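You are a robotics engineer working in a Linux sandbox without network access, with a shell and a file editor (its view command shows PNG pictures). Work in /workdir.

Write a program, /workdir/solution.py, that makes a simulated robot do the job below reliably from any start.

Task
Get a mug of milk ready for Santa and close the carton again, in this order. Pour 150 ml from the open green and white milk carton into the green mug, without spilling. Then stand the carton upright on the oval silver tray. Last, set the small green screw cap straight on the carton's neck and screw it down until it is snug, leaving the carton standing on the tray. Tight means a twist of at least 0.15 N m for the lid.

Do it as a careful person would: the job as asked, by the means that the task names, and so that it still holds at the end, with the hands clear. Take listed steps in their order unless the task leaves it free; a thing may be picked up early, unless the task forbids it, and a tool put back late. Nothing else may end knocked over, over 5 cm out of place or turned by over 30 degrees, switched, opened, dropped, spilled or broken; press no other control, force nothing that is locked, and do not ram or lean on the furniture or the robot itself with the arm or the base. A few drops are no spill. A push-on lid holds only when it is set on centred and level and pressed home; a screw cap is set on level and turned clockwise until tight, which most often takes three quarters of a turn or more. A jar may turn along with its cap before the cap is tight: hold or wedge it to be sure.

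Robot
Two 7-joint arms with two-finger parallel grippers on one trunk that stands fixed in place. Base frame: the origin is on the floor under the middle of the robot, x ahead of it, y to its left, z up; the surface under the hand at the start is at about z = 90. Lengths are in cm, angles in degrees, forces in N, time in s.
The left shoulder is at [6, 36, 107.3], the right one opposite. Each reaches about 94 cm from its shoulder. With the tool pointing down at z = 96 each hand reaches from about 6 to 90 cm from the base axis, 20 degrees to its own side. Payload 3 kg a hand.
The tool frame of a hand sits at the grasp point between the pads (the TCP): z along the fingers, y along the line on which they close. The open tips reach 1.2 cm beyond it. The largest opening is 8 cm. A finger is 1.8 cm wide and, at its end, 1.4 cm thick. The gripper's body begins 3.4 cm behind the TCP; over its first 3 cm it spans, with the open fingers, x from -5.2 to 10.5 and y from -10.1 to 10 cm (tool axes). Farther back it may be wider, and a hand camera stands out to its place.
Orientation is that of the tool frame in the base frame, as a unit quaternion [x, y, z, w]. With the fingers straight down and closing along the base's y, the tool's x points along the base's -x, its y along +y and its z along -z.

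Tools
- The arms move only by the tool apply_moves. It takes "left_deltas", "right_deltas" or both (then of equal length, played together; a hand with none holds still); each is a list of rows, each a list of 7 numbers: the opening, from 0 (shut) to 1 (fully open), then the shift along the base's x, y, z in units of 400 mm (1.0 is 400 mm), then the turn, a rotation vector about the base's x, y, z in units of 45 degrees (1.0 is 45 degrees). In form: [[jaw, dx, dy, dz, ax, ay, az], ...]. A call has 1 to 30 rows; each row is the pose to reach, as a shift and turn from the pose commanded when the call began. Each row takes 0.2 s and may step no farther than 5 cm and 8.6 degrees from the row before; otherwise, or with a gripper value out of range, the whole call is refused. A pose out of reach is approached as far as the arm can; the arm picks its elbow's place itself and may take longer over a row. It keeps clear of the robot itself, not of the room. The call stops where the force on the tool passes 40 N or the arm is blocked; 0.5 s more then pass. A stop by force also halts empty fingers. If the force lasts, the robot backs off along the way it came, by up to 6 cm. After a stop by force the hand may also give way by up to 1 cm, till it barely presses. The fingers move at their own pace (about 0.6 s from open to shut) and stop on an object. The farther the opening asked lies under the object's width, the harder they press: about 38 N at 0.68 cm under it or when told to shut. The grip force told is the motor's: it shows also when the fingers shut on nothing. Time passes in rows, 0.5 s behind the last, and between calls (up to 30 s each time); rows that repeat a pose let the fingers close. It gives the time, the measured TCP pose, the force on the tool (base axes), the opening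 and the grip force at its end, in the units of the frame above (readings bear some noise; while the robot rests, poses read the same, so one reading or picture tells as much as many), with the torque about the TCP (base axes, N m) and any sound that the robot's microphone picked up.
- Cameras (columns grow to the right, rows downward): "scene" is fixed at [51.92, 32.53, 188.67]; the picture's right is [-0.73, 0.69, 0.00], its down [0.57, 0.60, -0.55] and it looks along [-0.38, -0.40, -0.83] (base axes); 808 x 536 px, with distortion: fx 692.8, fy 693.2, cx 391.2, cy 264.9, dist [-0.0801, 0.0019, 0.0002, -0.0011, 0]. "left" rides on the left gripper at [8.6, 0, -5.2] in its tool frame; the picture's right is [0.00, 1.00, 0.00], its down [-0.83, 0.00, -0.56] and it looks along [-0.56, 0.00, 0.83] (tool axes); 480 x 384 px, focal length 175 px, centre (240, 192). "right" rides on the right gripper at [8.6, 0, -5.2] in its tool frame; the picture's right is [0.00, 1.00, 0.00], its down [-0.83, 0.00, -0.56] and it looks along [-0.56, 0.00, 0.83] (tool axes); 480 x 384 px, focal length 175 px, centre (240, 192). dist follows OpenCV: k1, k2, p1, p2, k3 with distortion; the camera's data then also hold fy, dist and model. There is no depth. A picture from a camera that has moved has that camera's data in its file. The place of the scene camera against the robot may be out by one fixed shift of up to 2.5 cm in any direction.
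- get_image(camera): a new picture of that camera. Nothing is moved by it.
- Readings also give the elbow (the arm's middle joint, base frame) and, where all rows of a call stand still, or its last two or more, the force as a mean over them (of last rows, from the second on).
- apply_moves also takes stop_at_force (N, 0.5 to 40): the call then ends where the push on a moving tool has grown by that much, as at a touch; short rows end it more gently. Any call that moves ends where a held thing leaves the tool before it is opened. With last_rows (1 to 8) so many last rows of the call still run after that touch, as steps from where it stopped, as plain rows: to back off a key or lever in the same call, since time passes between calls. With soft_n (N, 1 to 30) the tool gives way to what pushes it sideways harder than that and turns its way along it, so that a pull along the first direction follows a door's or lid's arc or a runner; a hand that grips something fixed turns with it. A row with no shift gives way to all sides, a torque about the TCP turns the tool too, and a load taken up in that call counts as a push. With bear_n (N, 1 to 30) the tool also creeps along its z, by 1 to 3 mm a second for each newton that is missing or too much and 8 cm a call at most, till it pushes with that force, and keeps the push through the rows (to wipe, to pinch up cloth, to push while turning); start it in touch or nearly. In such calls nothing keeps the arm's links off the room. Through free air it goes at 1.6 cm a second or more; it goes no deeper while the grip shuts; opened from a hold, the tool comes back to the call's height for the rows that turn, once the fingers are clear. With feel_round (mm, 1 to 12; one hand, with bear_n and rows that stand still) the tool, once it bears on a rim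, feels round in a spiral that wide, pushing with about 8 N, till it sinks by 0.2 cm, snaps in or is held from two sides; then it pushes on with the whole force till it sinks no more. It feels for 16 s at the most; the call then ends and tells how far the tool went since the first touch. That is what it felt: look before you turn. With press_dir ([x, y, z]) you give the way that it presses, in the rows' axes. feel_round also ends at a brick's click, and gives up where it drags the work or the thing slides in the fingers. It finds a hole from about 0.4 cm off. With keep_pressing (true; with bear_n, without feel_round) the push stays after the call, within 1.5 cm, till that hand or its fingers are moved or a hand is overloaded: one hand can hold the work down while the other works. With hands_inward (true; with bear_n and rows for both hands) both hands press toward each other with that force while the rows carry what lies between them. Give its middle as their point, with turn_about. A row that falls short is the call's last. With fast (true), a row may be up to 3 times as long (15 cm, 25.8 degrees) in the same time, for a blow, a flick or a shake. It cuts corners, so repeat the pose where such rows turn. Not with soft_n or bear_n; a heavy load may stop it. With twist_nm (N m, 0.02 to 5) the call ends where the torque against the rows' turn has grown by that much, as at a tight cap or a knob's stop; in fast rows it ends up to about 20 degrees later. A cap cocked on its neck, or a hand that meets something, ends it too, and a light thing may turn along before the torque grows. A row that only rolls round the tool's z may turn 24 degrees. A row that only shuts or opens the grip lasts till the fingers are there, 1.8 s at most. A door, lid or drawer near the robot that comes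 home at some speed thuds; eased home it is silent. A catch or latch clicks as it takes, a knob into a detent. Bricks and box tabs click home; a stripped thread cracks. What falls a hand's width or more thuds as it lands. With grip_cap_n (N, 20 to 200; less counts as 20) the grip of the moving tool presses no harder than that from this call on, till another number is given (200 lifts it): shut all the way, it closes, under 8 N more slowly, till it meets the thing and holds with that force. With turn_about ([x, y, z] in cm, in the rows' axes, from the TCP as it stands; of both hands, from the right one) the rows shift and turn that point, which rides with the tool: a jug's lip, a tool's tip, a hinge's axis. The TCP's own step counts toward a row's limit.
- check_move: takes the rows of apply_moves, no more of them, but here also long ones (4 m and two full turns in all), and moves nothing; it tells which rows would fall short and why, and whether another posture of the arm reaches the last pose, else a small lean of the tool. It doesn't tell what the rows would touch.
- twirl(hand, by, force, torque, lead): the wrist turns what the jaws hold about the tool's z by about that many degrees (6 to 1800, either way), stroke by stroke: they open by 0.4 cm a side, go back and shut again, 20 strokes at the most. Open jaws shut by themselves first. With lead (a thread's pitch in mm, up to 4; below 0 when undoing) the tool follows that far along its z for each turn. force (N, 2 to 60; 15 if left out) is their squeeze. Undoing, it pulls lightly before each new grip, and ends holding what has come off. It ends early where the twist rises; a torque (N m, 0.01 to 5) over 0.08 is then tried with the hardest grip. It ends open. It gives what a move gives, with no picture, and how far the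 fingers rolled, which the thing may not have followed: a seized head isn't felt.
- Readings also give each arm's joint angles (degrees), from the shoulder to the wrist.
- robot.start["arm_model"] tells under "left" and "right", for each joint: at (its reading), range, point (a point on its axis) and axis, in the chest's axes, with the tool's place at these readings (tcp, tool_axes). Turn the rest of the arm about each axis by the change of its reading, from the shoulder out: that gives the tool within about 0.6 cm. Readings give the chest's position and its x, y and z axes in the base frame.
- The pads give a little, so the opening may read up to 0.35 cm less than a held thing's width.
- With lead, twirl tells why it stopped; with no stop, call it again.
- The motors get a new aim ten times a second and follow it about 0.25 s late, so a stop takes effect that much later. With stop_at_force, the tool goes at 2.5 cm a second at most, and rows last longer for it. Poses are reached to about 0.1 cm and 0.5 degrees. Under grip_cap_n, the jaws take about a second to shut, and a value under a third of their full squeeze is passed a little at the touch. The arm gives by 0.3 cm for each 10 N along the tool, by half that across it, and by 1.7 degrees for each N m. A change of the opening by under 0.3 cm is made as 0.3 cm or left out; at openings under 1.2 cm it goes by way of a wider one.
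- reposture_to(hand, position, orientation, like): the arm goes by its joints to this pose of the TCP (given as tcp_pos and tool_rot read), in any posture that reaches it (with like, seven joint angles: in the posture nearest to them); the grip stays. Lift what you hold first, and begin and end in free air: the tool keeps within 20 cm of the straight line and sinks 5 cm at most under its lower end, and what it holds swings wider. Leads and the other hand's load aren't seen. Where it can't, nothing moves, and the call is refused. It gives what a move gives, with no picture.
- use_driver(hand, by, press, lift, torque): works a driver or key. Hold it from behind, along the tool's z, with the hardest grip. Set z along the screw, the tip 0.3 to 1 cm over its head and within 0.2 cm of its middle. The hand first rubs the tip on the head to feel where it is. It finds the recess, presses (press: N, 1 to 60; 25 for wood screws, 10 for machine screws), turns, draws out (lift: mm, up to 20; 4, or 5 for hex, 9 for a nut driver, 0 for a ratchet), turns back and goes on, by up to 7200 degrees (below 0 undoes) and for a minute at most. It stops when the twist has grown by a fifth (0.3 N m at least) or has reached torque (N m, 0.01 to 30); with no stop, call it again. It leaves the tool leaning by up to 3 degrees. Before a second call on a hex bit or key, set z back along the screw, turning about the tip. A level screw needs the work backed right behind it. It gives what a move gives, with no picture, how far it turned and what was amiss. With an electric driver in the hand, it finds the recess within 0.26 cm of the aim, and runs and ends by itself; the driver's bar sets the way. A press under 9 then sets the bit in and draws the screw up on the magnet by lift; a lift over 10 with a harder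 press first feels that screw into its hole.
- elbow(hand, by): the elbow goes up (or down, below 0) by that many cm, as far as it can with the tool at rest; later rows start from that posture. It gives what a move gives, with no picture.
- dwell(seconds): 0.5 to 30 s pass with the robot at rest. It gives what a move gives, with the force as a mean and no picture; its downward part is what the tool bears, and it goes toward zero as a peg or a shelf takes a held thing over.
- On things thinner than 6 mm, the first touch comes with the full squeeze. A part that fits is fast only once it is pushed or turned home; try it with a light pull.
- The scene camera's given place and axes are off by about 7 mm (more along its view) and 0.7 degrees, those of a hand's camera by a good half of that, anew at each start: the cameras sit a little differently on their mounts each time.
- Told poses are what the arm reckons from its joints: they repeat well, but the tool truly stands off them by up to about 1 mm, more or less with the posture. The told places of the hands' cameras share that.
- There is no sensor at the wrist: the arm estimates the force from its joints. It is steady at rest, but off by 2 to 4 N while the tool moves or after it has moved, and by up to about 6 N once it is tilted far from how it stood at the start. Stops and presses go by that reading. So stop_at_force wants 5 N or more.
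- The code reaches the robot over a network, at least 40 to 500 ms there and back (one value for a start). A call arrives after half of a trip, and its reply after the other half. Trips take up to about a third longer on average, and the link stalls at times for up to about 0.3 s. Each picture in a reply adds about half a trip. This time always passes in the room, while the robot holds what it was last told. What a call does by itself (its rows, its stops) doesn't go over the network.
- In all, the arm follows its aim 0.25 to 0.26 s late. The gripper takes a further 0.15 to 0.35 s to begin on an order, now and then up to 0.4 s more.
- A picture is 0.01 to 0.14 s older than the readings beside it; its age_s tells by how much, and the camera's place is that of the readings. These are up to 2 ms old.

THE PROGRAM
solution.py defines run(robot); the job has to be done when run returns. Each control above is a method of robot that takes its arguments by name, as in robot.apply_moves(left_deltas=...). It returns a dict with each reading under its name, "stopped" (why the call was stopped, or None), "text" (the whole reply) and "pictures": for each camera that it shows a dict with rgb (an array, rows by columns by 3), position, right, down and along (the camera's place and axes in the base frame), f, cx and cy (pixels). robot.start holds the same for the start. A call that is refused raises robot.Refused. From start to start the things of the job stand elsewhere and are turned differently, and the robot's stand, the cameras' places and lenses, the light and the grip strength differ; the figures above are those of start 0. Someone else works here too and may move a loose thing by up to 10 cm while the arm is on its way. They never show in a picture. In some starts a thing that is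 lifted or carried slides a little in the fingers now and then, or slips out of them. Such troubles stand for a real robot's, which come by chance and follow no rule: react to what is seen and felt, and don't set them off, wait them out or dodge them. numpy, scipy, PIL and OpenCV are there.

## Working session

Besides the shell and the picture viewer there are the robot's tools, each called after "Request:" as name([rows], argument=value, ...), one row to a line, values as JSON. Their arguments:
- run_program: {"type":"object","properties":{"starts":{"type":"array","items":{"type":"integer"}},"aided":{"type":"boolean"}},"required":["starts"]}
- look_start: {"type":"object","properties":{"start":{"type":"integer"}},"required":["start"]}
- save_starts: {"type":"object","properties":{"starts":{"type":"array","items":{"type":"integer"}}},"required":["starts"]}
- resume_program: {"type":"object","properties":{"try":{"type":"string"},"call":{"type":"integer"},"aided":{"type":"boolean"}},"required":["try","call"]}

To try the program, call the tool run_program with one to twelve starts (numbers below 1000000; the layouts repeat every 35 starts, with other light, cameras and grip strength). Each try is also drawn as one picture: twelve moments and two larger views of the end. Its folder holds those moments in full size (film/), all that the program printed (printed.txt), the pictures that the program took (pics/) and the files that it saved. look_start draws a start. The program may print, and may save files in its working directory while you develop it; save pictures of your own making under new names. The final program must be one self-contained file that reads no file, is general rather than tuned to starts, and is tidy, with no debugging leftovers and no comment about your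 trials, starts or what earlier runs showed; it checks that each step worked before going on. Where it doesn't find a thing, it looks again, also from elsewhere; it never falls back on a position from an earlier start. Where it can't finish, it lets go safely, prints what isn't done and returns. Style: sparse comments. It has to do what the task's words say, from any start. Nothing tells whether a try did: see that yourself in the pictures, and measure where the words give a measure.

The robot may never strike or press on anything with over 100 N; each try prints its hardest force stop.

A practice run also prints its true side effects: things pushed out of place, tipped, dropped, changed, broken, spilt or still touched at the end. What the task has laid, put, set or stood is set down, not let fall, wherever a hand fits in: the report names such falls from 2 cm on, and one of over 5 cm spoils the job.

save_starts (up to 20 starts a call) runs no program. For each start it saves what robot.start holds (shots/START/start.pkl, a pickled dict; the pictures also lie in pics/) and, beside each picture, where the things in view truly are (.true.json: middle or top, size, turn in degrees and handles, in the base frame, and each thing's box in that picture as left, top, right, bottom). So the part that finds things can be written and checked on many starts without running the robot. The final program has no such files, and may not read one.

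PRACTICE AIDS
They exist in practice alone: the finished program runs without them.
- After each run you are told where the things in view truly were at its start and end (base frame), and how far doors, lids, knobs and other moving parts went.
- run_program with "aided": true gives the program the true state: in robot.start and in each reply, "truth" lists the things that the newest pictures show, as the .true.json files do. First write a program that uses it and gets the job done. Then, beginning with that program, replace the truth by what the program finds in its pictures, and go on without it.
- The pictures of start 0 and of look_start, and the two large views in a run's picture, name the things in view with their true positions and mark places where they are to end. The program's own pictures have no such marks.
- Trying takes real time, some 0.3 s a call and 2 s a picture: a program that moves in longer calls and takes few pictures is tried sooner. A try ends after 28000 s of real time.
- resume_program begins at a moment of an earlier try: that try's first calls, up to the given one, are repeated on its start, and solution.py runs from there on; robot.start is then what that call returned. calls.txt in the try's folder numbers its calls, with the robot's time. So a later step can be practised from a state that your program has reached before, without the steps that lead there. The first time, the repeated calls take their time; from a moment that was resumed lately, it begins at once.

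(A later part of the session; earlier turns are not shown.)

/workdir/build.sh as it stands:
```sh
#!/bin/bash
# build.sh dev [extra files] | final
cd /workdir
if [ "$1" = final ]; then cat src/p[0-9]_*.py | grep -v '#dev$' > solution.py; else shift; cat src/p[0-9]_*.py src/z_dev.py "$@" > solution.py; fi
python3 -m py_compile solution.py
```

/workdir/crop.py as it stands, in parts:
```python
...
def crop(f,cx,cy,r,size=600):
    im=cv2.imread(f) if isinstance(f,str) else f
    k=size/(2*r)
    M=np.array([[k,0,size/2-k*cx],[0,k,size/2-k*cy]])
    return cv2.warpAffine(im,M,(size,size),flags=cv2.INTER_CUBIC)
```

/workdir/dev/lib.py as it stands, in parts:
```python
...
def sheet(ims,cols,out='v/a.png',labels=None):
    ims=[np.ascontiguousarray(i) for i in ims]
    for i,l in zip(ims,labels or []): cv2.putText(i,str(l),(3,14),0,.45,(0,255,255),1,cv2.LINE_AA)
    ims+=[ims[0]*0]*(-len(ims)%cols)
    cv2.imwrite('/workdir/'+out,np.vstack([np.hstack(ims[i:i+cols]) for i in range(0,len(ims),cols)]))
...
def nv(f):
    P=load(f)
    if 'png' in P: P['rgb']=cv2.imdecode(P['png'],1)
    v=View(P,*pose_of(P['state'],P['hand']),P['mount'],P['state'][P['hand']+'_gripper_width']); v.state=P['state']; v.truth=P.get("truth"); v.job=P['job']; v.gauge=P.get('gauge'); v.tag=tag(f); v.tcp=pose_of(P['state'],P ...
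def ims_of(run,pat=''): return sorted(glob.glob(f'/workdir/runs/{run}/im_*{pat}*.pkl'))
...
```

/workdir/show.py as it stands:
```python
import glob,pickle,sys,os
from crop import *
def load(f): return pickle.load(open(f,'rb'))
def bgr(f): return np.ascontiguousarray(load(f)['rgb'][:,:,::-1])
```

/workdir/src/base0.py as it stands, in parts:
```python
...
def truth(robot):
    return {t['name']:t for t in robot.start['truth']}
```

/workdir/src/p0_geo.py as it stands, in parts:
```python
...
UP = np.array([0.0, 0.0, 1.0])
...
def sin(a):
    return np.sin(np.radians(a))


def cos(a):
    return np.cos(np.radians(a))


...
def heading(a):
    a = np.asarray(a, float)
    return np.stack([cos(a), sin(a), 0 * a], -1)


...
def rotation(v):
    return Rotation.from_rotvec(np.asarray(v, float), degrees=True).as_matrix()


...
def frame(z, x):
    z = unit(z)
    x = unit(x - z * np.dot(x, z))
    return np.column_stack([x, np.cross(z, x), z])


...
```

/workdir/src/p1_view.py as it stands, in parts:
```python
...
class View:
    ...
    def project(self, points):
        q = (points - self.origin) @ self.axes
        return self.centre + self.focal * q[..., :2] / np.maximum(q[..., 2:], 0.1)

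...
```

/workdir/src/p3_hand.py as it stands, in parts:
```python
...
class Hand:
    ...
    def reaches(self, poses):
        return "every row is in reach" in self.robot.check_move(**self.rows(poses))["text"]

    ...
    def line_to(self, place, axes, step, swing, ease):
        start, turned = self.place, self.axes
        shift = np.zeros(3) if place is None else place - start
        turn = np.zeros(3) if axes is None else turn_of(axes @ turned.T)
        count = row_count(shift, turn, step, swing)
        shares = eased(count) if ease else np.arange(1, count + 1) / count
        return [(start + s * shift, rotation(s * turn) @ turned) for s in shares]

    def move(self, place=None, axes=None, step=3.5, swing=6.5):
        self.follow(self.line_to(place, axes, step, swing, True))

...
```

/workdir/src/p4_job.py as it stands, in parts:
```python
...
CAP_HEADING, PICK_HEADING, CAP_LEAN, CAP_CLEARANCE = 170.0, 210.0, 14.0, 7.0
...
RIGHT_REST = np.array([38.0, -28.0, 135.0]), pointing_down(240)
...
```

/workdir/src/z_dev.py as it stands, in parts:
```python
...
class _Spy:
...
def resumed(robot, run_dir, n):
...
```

View /workdir/v/a.png

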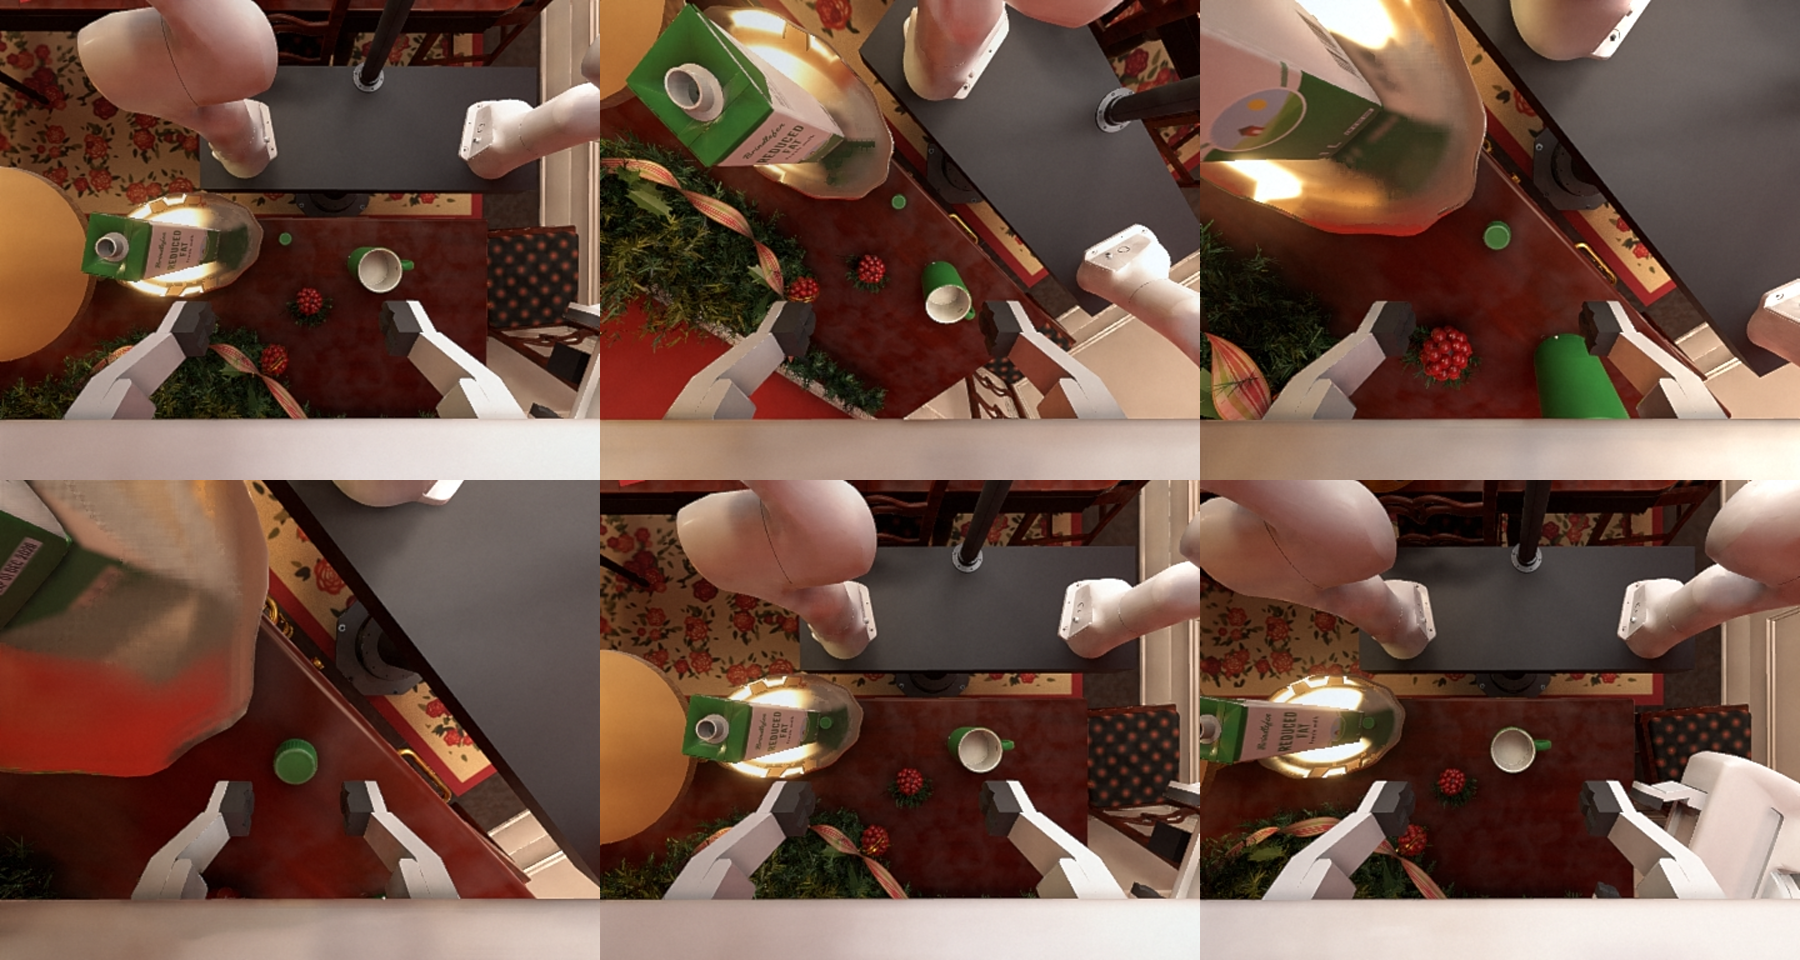

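```bash
cd /workdir; grep -l "slipped out\|not in the fingers\|left the tool" runs/*/log.txt runs/*/printed.txt 2>/dev/null; grep -h "slipped out\|not in the fingers\|left the tool" runs/*/log.txt | cut -c1-220; echo; ls -d runs/*_start* | wc -l; for d in runs/0{4,5}*_start*; do if [ -f $d/log.txt ]; then grep -c "done pick_cap" $d/log.txt; fi; done | sort | uniq -c; cat dev/lib.py
```

```text
runs/025_start17/log.txt
runs/025_start2/log.txt
runs/029_start121/log.txt
runs/031_start183/log.txt
runs/033_start121/log.txt
runs/033_start183/log.txt
runs/033_start2/log.txt
runs/034_start17/log.txt
runs/035_start17/log.txt
runs/037_start183/log.txt
runs/038_start121/log.txt
runs/039_start2/log.txt
runs/040_start2/log.txt
runs/041_start17/log.txt
runs/041_start183/log.txt
runs/041_start200/log.txt
runs/041_start202/log.txt
runs/044_start2/log.txt
runs/014_start2/printed.txt
runs/025_start17/printed.txt
runs/027_start2/printed.txt
runs/035_start17/printed.txt
runs/037_start183/printed.txt
runs/038_start121/printed.txt
runs/039_start2/printed.txt
runs/040_start2/printed.txt
runs/044_start2/printed.txt
265.9 STOP stopped in row 9 (right hand): the held thing left the tool; the commanded pose is now the measured one
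268.3 TROUBLE move_cap Dropped('what the right hand held slipped out') (1171 674 677 660) [ 42.03   3.03 120.03] [ 31.24 -22.78 127.99] 7.99 0.00
139.0 STOP stopped in row 9 (right hand): the held thing left the tool; the commanded pose is now the measured one
141.4 TROUBLE move_cap Dropped('what the right hand held slipped out') (1171 674 677 660) [ 41.97   3.06 120.01] [ 26.07 -17.91 127.74] 7.96 1.47
221.2 STOP stopped in row 13 (right hand): the held thing left the tool; the commanded pose is now the measured one
224.4 TROUBLE move_cap Dropped('what the right hand held slipped out') (1183 680 683 666) [ 41.93   2.96 119.9 ] [ 26.12 -17.99 127.83] 7.96 1.50
108.4 STOP stopped in row 10 (right hand): the held thing left the tool; the commanded pose is now the measured one
110.9 TROUBLE move_cap Dropped('what the right hand held slipped out') (1184 680 683 666) [ 41.98   2.99 119.93] [ 26.12 -12.98 127.75] 7.94 1.16
139.9 STOP stopped in row 14 (right hand): the held thing left the tool; the commanded pose is now the measured one
143.1 TROUBLE move_cap Dropped('what the right hand held slipped out') (1184 680 683 666) [ 41.99   3.   119.93] [ 26.46 -13.21 127.73] 7.94 2.19
154.4 STOP stopped in row 18 (right hand): the held thing left the tool; the commanded pose is now the measured one
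158.8 TROUBLE move_cap Dropped('what the right hand held slipped out') (1185 681 684 667) [ 41.98   3.07 119.92] [ 25.88 -17.92 127.65] 7.96 2.09
117.1 STOP stopped in row 8 (right hand): the held thing left the tool; the commanded pose is now the measured one
119.0 TROUBLE move_cap Dropped('what the right hand held slipped out') (1185 681 684 667) [ 42.05   2.98 119.97] [ 26.07 -13.06 127.65] 8.00 1.65
142.9 STOP stopped in row 6 (right hand): the held thing left the tool; the commanded pose is now the measured one
144.7 TROUBLE move_cap Dropped('what the right hand held slipped out') (1185 681 684 667) [ 41.98   3.02 120.  ] [ 25.94 -18.07  95.45] 8.00 2.07
143.7 STOP stopped in row 11 (right hand): the held thing left the tool; the commanded pose is now the measured one
146.3 TROUBLE move_cap Dropped('what the right hand held slipped out') (1185 681 684 667) [ 41.92   3.05 120.03] [ 31.15 -22.68 127.77] 7.99 0.00
147.2 TROUBLE move_cap Dropped('what the right hand held slipped out') (1185 681 684 667) [ 41.94   3.04 119.99] [ 31.26 -22.74 127.75] 7.99 0.00
109.8 TROUBLE move_cap Dropped('what the right hand held slipped out') (1185 681 684 667) [ 42.01   3.01 119.94] [ 26.1  -12.95 127.62] 7.94 2.26
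158.3 TROUBLE move_cap Dropped('what the right hand held slipped out') (1185 681 684 667) [ 41.98   3.05 119.92] [ 25.71 -17.86 127.67] 7.96 2.38
144.3 TROUBLE move_cap Dropped('what the right hand held slipped out') (1185 681 684 667) [ 41.95   3.03 120.  ] [ 25.97 -18.1   95.5 ] 8.00 2.35
141.4 TROUBLE move_cap Dropped('what the right hand held slipped out') (1185 681 684 667) [ 41.95   3.04 119.99] [ 26.08 -17.82 127.77] 7.96 2.35
148.3 TROUBLE move_cap Dropped('the cap is not in the fingers') (1187) [ 41.97   3.01 119.99] [ 31.36 -22.84 127.83] 7.99 1.91
174.8 STOP stopped in row 16 (right hand): the held thing left the tool; the commanded pose is now the measured one
178.7 TROUBLE move_cap Dropped('what the right hand held slipped out') (1185 681 684 667) [ 41.94   3.   119.99] [ 31.25 -22.56  95.56] 7.99 0.00
216.0 STOP stopped in row 8 (right hand): the held thing left the tool; the commanded pose is now the measured one
218.2 TROUBLE move_cap Dropped('what the right hand held slipped out') (1185 681 684 667) [ 41.95   3.   119.99] [ 32.27 -40.75 127.81] 7.99 0.00
102.9 STOP stopped in row 6 (right hand): the held thing left the tool; the commanded pose is now the measured one
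104.4 TROUBLE move_cap Dropped('what the right hand held slipped out') (1185 681 684 667) [ 42.01   3.01 119.97] [ 25.99 -12.75  95.58] 8.00 1.81
126.4 STOP stopped in row 16 (right hand): the held thing left the tool; the commanded pose is now the measured one
130.6 TROUBLE move_cap Dropped('what the right hand held slipped out') (1185 681 684 667) [ 41.96   2.99 120.03] [ 31.19 -22.96  95.55] 7.96 2.04
167.8 STOP stopped in row 3 (right hand): the held thing left the tool; the commanded pose is now the measured one
169.1 TROUBLE move_cap Dropped('what the right hand held slipped out') (1185 681 684 667) [ 42.02   2.99 120.01] [ 31.17 -23.12 101.6 ] 7.96 1.55
209.4 STOP stopped in row 6 (right hand): the held thing left the tool; the commanded pose is now the measured one
211.2 TROUBLE move_cap Dropped('what the right hand held slipped out') (1185 681 684 667) [ 41.96   2.96 120.03] [ 31.68 -39.27 127.68] 7.96 1.52
132.1 STOP stopped in row 16 (right hand): the held thing left the tool; the commanded pose is now the measured one
136.4 TROUBLE move_cap Dropped('what the right hand held slipped out') (1185 681 684 667) [ 41.99   2.97 119.95] [ 26.14 -23.14  95.69] 7.97 1.32
138.6 TROUBLE move_cap Dropped('what the right hand held slipped out') (1185 681 684 667) [ 41.95   3.05 119.99] [ 25.9  -17.86  95.26] 7.96 2.01

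195
     13 0
     47 1
      1 2
      2 3
import sys,glob,os,pickle; sys.path[:0]=['/workdir']
src=''.join(open(f).read() for f in sorted(glob.glob('/workdir/src/p[0-9]_*.py')))
exec(compile(src,'sol','exec'))
from show import load,crop,mont
np.set_printoptions(precision=3,suppress=True,linewidth=200)
def pose_of(S,h): return np.array(S[h+'_tcp_pos'],float),Rotation.from_quat(S[h+'_tool_rot']).as_matrix()
def view_of(f,mount,h=None):
    P=load(f); h=h or ('left' if 'left' in os.path.basename(f) else 'right'); S=P['state']
    v=View(P,*pose_of(S,h),mount,S[h+'_gripper_width']); v.state=S; return v
_M={}
def start_mount(n,h):
    if (n,h) not in _M: _M[n,h]=find_mount([load(f'/workdir/shots/{n}/start.pkl')['pictures'][h]])
    return _M[n,h]
def draw(v,curves,k=3,box=None,gamma=.8,size=None):
    uv=np.concatenate([v.project(c[0] if isinstance(c,tuple) else c) for c in curves]) if len(curves) else np.zeros((0,2))
    if box is None:
        c=(uv.min(0)+uv.max(0))/2; r=np.ptp(uv,axis=0).max()*.65+4
    else: c=np.array(box[:2],float); r=box[2]
    size=size or 600; k=size/2/r
    im=crop(np.clip(255*(v.picture['rgb'][:,:,::-1]/255.)**gamma,0,255).astype(np.uint8),c[0],c[1],r,size)
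    for p in uv: cv2.circle(im,tuple(np.round(((p-c)*k+size/2)*8).astype(int).clip(-10**5,10**5)),12,(255,255,0),-1,cv2.LINE_AA,3)
    return im
def pics(name,runs='01[45]'):
    fs=[f for f in glob.glob(f'/workdir/runs/{runs}_start*/im_*.pkl') if os.path.basename(f)[7:-4]==name]
    return sorted(fs,key=lambda f:(int(f.split('_start')[1].split('/')[0]),f))
def tag(f): return f.split('/')[-2].replace('_start','s')+'/'+os.path.basename(f)[3:6]
def vw(f):
    P=load(f); v=View(P,*pose_of(P['state'],P['hand']),P['mount'],P['state'][P['hand']+'_gripper_width']); v.state=P['state']; v.truth=P.get('truth'); v.tag=tag(f); v.tcp=pose_of(P['state'],P['hand']); return v
def sheet(ims,cols,out='v/a.png',labels=None):
    ims=[np.ascontiguousarray(i) for i in ims]
    for i,l in zip(ims,labels or []): cv2.putText(i,str(l),(3,14),0,.45,(0,255,255),1,cv2.LINE_AA)
    ims+=[ims[0]*0]*(-len(ims)%cols)
    cv2.imwrite('/workdir/'+out,np.vstack([np.hstack(ims[i:i+cols]) for i in range(0,len(ims),cols)]))
def tmug(T): return np.array(T['mug']['centre'])*FLAT-1.9*heading(T['mug']['yaw'])
def ttop(T): return np.array(T['milk carton']['centre'])*FLAT+UP*(T['milk carton']['centre'][2]+11.65)
def log(*a): pass
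def nv(f):
    P=load(f)
    if 'png' in P: P['rgb']=cv2.imdecode(P['png'],1)
    v=View(P,*pose_of(P['state'],P['hand']),P['mount'],P['state'][P['hand']+'_gripper_width']); v.state=P['state']; v.truth=P.get("truth"); v.job=P['job']; v.gauge=P.get('gauge'); v.tag=tag(f); v.tcp=pose_of(P['state'],P['hand']); v.hand=P['hand']; return v
def ims_of(run,pat=''): return sorted(glob.glob(f'/workdir/runs/{run}/im_*{pat}*.pkl'))
def gauge_of(v):
    g=Gauge(); g.empty=v.gauge['empty']; g.aim(v,v.gauge['mug']); return g
```

```bash
cd /workdir; for r in 025_start17 025_start2 035_start17 037_start183 038_start121 039_start2 040_start2 041_start17 041_start183 041_start200 041_start202 044_start2; do echo "== $r: $(tr '\n' ' ' < runs/$r/printed.txt | cut -c1-200)"; grep -n "TROUBLE\|TRUTH lid\| cap \[" runs/$r/log.txt | cut -c1-170; done
```

```text
== 025_start17: The mug holds about 0 ml. Stopped: the cap would not go onto the neck. Not done: screw the cap on. While letting go: what the right hand held slipped out. 
9:80.9 TROUBLE take_up_watch Lost('the mug is not where it was') (971) [ 47.25  15.4  116.51] [ 28.54  18.83 104.13] 6.71 7.99
18:159.5 cap [ 30.95 -23.13  90.  ] (0.00 -0.90 1.60 3.10 1.40 -1.00)
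47:252.5 TROUBLE seat_cap Trouble('the cap would not go onto the neck') (1239) [ 31.77 -38.42 106.63] [ 31.98 -39.09 116.56] 6.71 2.63
50:268.3 TROUBLE move_cap Dropped('what the right hand held slipped out') (1171 674 677 660) [ 42.03   3.03 120.03] [ 31.24 -22.78 127.99] 7.99 0.00
== 025_start2: The mug holds about 0 ml. Done. 
13:114.3 cap [ 25.94 -17.97  90.  ] (0.20 -0.80 1.80 3.40 1.60 -0.90)
16:141.4 TROUBLE move_cap Dropped('what the right hand held slipped out') (1171 674 677 660) [ 41.97   3.06 120.01] [ 26.07 -17.91 127.74] 7.96 1.47
17:141.4 TRUTH lid (26.00 -18.10 90.50) -130.00 0
18:146.3 cap [ 25.94 -18.07  90.  ] (0.10 -0.90 1.60 3.20 1.50 -1.00)
== 035_start17: grip 2.63 20.8 2.63 21.1 2.63 21.2 Dropped('what the right hand held slipped out') 0.0 time: 147.2 left_tcp_pos: [41.94, 3.04, 119.99] left_tool_rot: [0.406, -0.579, 0.405, 0.579] left_contact_force: 
1:147.2 TROUBLE move_cap Dropped('what the right hand held slipped out') (1185 681 684 667) [ 41.94   3.04 119.99] [ 31.26 -22.74 127.75] 7.99 0.00
== 037_start183: ('031_start183', 20) 101.2 101.2 grip 2.62 19.4 104.5 2.62 19.6 107.4 2.62 19.9 Dropped('what the right hand held slipped out') 109.8 2.26 0.1 
1:109.8 TROUBLE move_cap Dropped('what the right hand held slipped out') (1185 681 684 667) [ 42.01   3.01 119.94] [ 26.1  -12.95 127.62] 7.94 2.26
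== 038_start121: ('033_start121', 23) 146.3 146.3 grip 2.64 19.8 150.7 2.64 20.7 154.0 2.64 20.0 Dropped('what the right hand held slipped out') 158.3 2.38 0.1 
1:158.3 TROUBLE move_cap Dropped('what the right hand held slipped out') (1185 681 684 667) [ 41.98   3.05 119.92] [ 25.71 -17.86 127.67] 7.96 2.38
== 039_start2: ('033_start2', 24) 140.4 140.4 grip 2.62 19.7 Dropped('what the right hand held slipped out') 144.3 2.35 0.1 
1:144.3 TROUBLE move_cap Dropped('what the right hand held slipped out') (1185 681 684 667) [ 41.95   3.03 120.  ] [ 25.97 -18.1   95.5 ] 8.00 2.35
== 040_start2: ('025_start2', 28) 131.6 131.6 grip 2.62 19.6 136.1 2.62 19.7 139.2 2.62 19.4 Dropped('what the right hand held slipped out') 141.4 2.35 0.2 
1:141.4 TROUBLE move_cap Dropped('what the right hand held slipped out') (1185 681 684 667) [ 41.95   3.04 119.99] [ 26.08 -17.82 127.77] 7.96 2.35
== 041_start17: The mug holds about 0 ml. Stopped: the hand finds no room to pick up the cap. Not done: screw the cap on. 
11:118.1 cap [ 30.91 -23.25  90.  ] (0.10 -1.00 1.50 4.10 1.40 -1.10)
14:148.3 TROUBLE move_cap Dropped('the cap is not in the fingers') (1187) [ 41.97   3.01 119.99] [ 31.36 -22.84 127.83] 7.99 1.91
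15:148.3 TRUTH lid (31.00 -22.80 90.50) 135.00 0
17:152.3 cap [ 31.02 -22.87  90.  ] (0.40 -0.70 1.90 4.40 1.80 -0.70)
21:178.7 TROUBLE move_cap Dropped('what the right hand held slipped out') (1185 681 684 667) [ 41.94   3.   119.99] [ 31.25 -22.56  95.56] 7.99 0.00
23:186.0 cap [ 30.65 -23.27  90.  ] (0.20 -1.00 1.40 4.10 1.50 -1.00)
27:218.2 TROUBLE move_cap Dropped('what the right hand held slipped out') (1185 681 684 667) [ 41.95   3.   119.99] [ 32.27 -40.75 127.81] 7.99 0.00
28:218.2 TRUTH lid (31.90 -34.70 92.50) 31.00 180
32:228.7 cap [ 31.9  -34.79  91.93] (-5.50 -4.10 -1.60 -6.60 -1.80 -3.90)
33:228.7 TROUBLE fetch_cap Trouble('the hand finds no room to pick up the cap') (1178) [ 41.94   3.   120.  ] [ 42.2  -36.03 130.8 ] 7.99 7.99
== 041_start183: The mug holds about 0 ml. Done. 
8:84.4 cap [ 25.98 -13.05  90.  ] (0.20 -0.90 1.70 4.20 1.50 -0.90)
10:104.4 TROUBLE move_cap Dropped('what the right hand held slipped out') (1185 681 684 667) [ 42.01   3.01 119.97] [ 25.99 -12.75  95.58] 8.00 1.81
12:113.5 cap [ 25.9  -12.99  90.  ] (0.20 -0.90 1.60 4.20 1.50 -1.00)
== 041_start200: The mug holds about 0 ml. Stopped: the hand finds no room to pick up the cap. Not done: screw the cap on. 
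11:101.9 cap [ 30.77 -23.    90.  ] (0.10 -0.90 1.60 4.20 1.50 -1.00)
15:130.6 TROUBLE move_cap Dropped('what the right hand held slipped out') (1185 681 684 667) [ 41.96   2.99 120.03] [ 31.19 -22.96  95.55] 7.96 2.04
17:138.2 cap [ 30.69 -23.08  90.  ] (0.00 -1.00 1.50 4.10 1.40 -1.10)
21:169.1 TROUBLE move_cap Dropped('what the right hand held slipped out') (1185 681 684 667) [ 42.02   2.99 120.01] [ 31.17 -23.12 101.6 ] 7.96 1.55
23:176.1 cap [ 28.39 -24.8   90.  ] (-0.40 -1.60 -0.60 2.00 0.80 -1.30)
27:211.2 TROUBLE move_cap Dropped('what the right hand held slipped out') (1185 681 684 667) [ 41.96   2.96 120.03] [ 31.68 -39.27 127.68] 7.96 1.52
29:215.8 cap [ 31.3  -34.85  91.93] (-5.90 -4.20 -1.50 -6.30 -2.20 -3.50)
30:215.8 TROUBLE fetch_cap Trouble('the hand finds no room to pick up the cap') (1178) [ 41.99   2.98 120.03] [ 35.21 -19.86 128.82] 7.96 7.99
== 041_start202: The mug holds about 0 ml. Done. 
8:106.8 cap [ 25.82 -23.14  90.  ] (0.40 -0.80 1.70 4.40 1.70 -0.80)
12:136.4 TROUBLE move_cap Dropped('what the right hand held slipped out') (1185 681 684 667) [ 41.99   2.97 119.95] [ 26.14 -23.14  95.69] 7.97 1.32
14:144.1 cap [ 25.28 -22.66  90.  ] (1.00 -0.20 1.90 4.70 2.20 -0.20)
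== 044_start2: ('025_start2', 28) 131.6 131.6 grip 2.62 20.9 [ 25.94 -17.78  91.67] [-2.4, -0.5, 7.1] Dropped('what the right hand held slipped out') 138.6 2.01 0.0; 
1:138.6 TROUBLE move_cap Dropped('what the right hand held slipped out') (1185 681 684 667) [ 41.95   3.05 119.99] [ 25.9  -17.86  95.26] 7.96 2.01
```

```bash
cd /workdir; ls runs/041_start17 | tail -16; tail -22 runs/041_start17/calls.txt; ls runs/041_start200 | tail -9;  tail -12 runs/041_start200/calls.txt; diff <(sed -n '/def pick_cap/,/def fetch_cap/p' runs/041_start17/solution.py) <(sed -n '/def pick_cap/,/def fetch_cap/p' src/p4_job.py); grep -n "^def cap_grasp" -A4 runs/041_start17/solution.py; tail -12 runs/041_start17/solution.py
```

```text
im_023_pick_cap.hover_over_cap.pkl
im_024_fetch_cap.find_cap.pkl
im_025_pick_cap.hover_over_cap.pkl
im_026_pick_cap.hover_over_cap.pkl
im_027_pick_cap.hover_over_cap.pkl
im_028_fetch_cap.find_cap.pkl
im_029_pick_cap.hover_over_cap.pkl
im_030_pick_cap.hover_over_cap.pkl
im_031_pick_cap.hover_over_cap.pkl
im_032_fetch_cap.find_cap.pkl
im_033_fetch_cap.find_cap.pkl
im_034_fetch_cap.find_cap.pkl
log.txt
pics
printed.txt
solution.py
106 193.7 s apply_moves
107 193.9 s get_image
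108 195.9 s apply_moves
109 200.0 s apply_moves
110 201.0 s apply_moves
111 201.2 s get_image
112 202.3 s apply_moves
113 204.4 s apply_moves
114 206.4 s apply_moves
115 208.3 s apply_moves
116 208.5 s check_move
117 212.9 s apply_moves
118 216.0 s apply_moves
119 218.2 s apply_moves
120 220.3 s apply_moves
121 222.6 s apply_moves
122 222.8 s get_image
123 225.2 s apply_moves
124 225.4 s get_image
125 228.7 s apply_moves
126 228.9 s get_image
127 231.2 s apply_moves
im_025_fetch_cap.find_cap.pkl
im_026_pick_cap.hover_over_cap.pkl
im_027_pick_cap.hover_over_cap.pkl
im_028_pick_cap.hover_over_cap.pkl
im_029_fetch_cap.find_cap.pkl
log.txt
pics
printed.txt
solution.py
102 194.4 s apply_moves
103 196.6 s apply_moves
104 199.6 s apply_moves
105 201.6 s apply_moves
106 201.9 s check_move
107 206.2 s apply_moves
108 209.4 s apply_moves
109 211.2 s apply_moves
110 213.4 s apply_moves
111 215.8 s apply_moves
112 216.1 s get_image
113 219.3 s apply_moves
9c9
<         self.right.grip(5.0)
---
>         self.right.grip(4.2)
18c18
<         self.move_cap(self.cap + 4 * UP, step=1)
---
>         self.expect_cap()
749:def cap_grasp(turn):
750-    """The right hand's offset from the foot of the lying cap, and its axes."""
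751-    return 1.6 * UP - 0.25 * heading(turn), pointing_down(turn) @ rotation([0, CAP_LEAN, 0])
752-
753-
    j = Job.__new__(Job); _job.append(j)
    j.robot, j.readings = robot, dict(Ps[-1]['state']); j.readings.update(robot.start)
    for name in ('left', 'right'):
        h = Hand.__new__(Hand); h.robot, h.readings, h.name = robot, j.readings, name
        h.open_pictures = [0] * 3; h.mount = [P['mount'] for P in Ps if P['hand'] == name][-1]
        h.jaw = 1.0 if h.opening > 7.9 else 0.0
        setattr(j, name, h)
    vars(j).update(Ps[-1]['job']); j.carton = Fit(*j.carton); j.gauge = Gauge(); vars(j.gauge).update(Ps[-1].get('gauge', {}))
    return j
def _quick(self):
    for t in (60, 70): self.tilt_to(t); self.look_into_mug()
Job.fill_mug = _quick
```

```bash
cd /workdir/dev; cat > u1.py <<'EOF'
from lib import *
ims=[];labs=[]
for f in ims_of('041_start17')[-3:]+ims_of('041_start200')[-1:]:
    v=nv(f); P=load(f); rgb=cv2.imdecode(P['png'],1) if 'png' in P else P['rgb']
    t=v.truth['lid']; c=v.project(np.array(t['centre'])); print(v.tag,t['centre'],t['tilt'],c, v.origin)
    ims.append(cv2.resize(rgb[:,:,::-1],(480,384))); ims.append(cv2.resize(crop(np.ascontiguousarray(rgb[:,:,::-1]),c[0],c[1],25,384),(480,384))); labs+= [v.tag,'']
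sheet(ims,4,labels=labs)
EOF
python3 u1.py
```

```text
041s17/032 [31.9, -34.7, 92.5] 180 [182.093 195.081] [ 31.148 -19.652 137.958]
041s17/033 [31.9, -34.7, 92.5] 180 [135.918 194.798] [ 31.188  -7.672 137.858]
041s17/034 [31.9, -34.7, 92.5] 180 [243.374 169.215] [ 38.179 -35.704 139.859]
041s200/029 [31.4, -34.8, 92.5] 180 [180.735 195.515] [ 30.664 -20.171 137.648]
```

View /workdir/v/a.png

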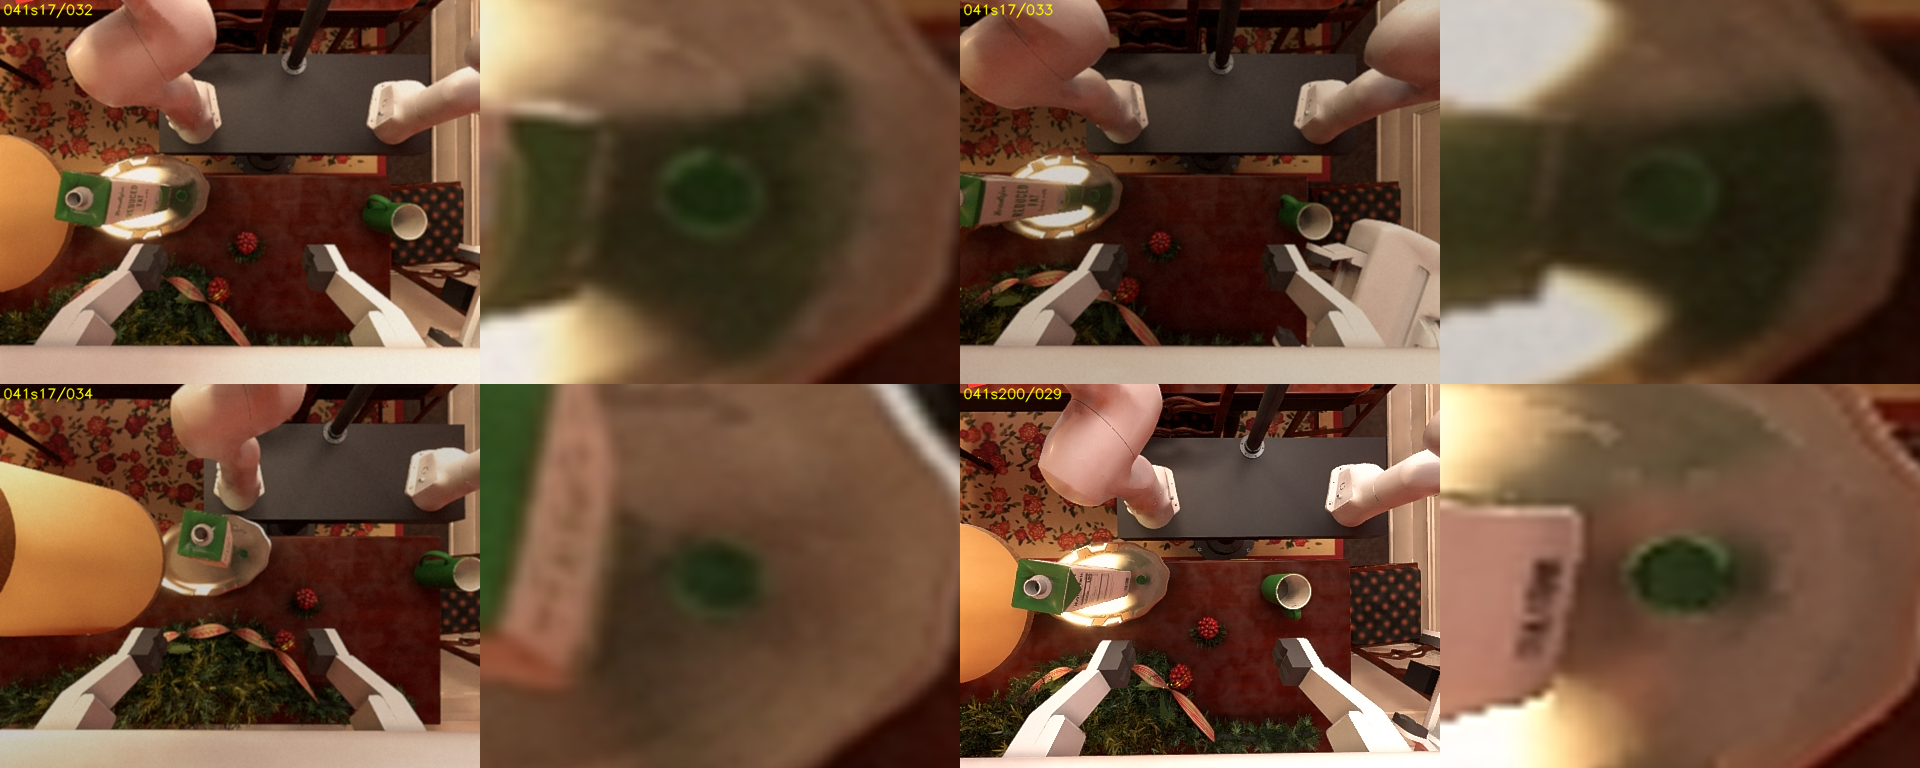

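```bash
cd /workdir; cat > dev/callof.sh <<'EOF'
#!/bin/bash
# callof.sh RUN : picture number -> call
paste <(grep get_image /workdir/runs/$1/calls.txt) <(ls /workdir/runs/$1 | grep '^im_')
EOF
chmod +x dev/callof.sh; dev/callof.sh 053_start1026 | sed -n 14,24p
cat > src/x_reach.py <<'EOF'
def run(robot):
    robot = _Spy(robot)
    j = resumed(robot, '053_start1026', 18)
    j.right.move(*RIGHT_REST)
    for P in ((36, -15, 126), (40, -10, 126), (45, -10, 126), (45, -18, 122), (50, -10, 118)):
        P = np.array(P, float)
        for dip in (0, 20):
            out = []
            for h in (45, 60, 75, 90):
                way = heading(h) * cos(dip) - UP * sin(dip)
                R = frame(way, -UP) @ rotation([0, CAP_LEAN, 0]); L = frame(-way, heading(h + 90))
                def path(hand, p, A):
                    ps = hand.line_to(p, A, 8, 15, False)
                    return ps
                r = j.right.reaches(path(j.right, P - way, R) + [(P - 8 * way, R)])
                l = j.left.reaches(path(j.left, P + 12 * way, L) + [(P + 6 * way, L)])
                out.append(f"{h}:{'R' if r else '-'}{'L' if l else '-'}")
            print(P, dip, out)
EOF
./build.sh dev src/x_reach.py
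```

```text
42 67.7 s get_image	im_014_stand_on_tray.find_tray.pkl
44 72.1 s get_image	im_015_carry_carton.see_held_carton.pkl
45 72.3 s get_image	im_016_run.stand_on_tray.pkl
47 75.1 s get_image	im_017_carry_carton.see_held_carton.pkl
54 92.3 s get_image	im_018_fetch_cap.find_cap.pkl
56 95.2 s get_image	im_019_pick_cap.hover_over_cap.pkl
59 97.6 s get_image	im_020_pick_cap.hover_over_cap.pkl
63 104.3 s get_image	im_021_pick_cap.hover_over_cap.pkl
69 115.2 s get_image	im_022_close_carton.steady_carton.pkl
71 118.7 s get_image	im_023_close_in.expect_carton.pkl
73 120.4 s get_image	im_024_close_in.expect_carton.pkl
```

Request:
resume_program(try="053_start1026", call=54, aided=true)

```text
start 1026: the program ran to its end; ended at 102 s after 81 calls; force stops 0; side effects: none; picture: runs/057_start1026/film.png
truly, at the start (base frame, cm): milk carton middle [27.3, -6.7, 101.6], turned -104.0 degrees; mug middle [32.7, 18.7, 94.7], turned 151.0 degrees; silver tray middle [27.4, -38.8, 91.7], turned -80.0 degrees; fir garland middle [58.2, -45.2, 103.3], turned -90.0 degrees; table lamp middle [29.9, -59.8, 107.5], turned -90.0 degrees; berry sprig middle [40.9, -13.5, 92.7], turned -80.0 degrees
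truly, at the end (base frame, cm): milk carton middle [27.0, -36.8, 103.6], turned -99.0 degrees; mug middle [32.7, 18.7, 94.7], turned 151.0 degrees; silver tray middle [27.4, -38.8, 91.7], turned -80.0 degrees; berry sprig middle [40.9, -13.5, 92.7], turned -80.0 degrees; lid middle [26.0, -18.0, 90.5], turned -90.0 degrees; left sideboard drawer middle [42.2, 1.4, 76.1], slid to 0.0 (shut 0.0, open 34.0)
truly, parts that move: left sideboard drawer slides from 0 (shut) to 340 (open) mm: 0 at the start, 0 to 0 on the way, 0 at the end; wide sideboard drawer slides from 0 (shut) to 340 (open) mm: 0 at the start, 0 to 0 on the way, 0 at the end
[ 36. -15. 126.] 0 ['45:RL', '60:RL', '75:RL', '90:RL']
[ 36. -15. 126.] 20 ['45:RL', '60:RL', '75:RL', '90:RL']
[ 40. -10. 126.] 0 ['45:RL', '60:RL', '75:RL', '90:RL']
[ 40. -10. 126.] 20 ['45:RL', '60:RL', '75:RL', '90:RL']
[ 45. -10. 126.] 0 ['45:RL', '60:RL', '75:RL', '90:RL']
[ 45. -10. 126.] 20 ['45:RL', '60:RL', '75:RL', '90:RL']
[ 45. -18. 122.] 0 ['45:RL', '60:RL', '75:RL', '90:RL']
[ 45. -18. 122.] 20 ['45:RL', '60:RL', '75:RL', '90:RL']
[ 50. -10. 118.] 0 ['45:RL', '60:RL', '75:RL', '90:RL']
[ 50. -10. 118.] 20 ['45:RL', '60:RL', '75:RL', '90:RL']
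```

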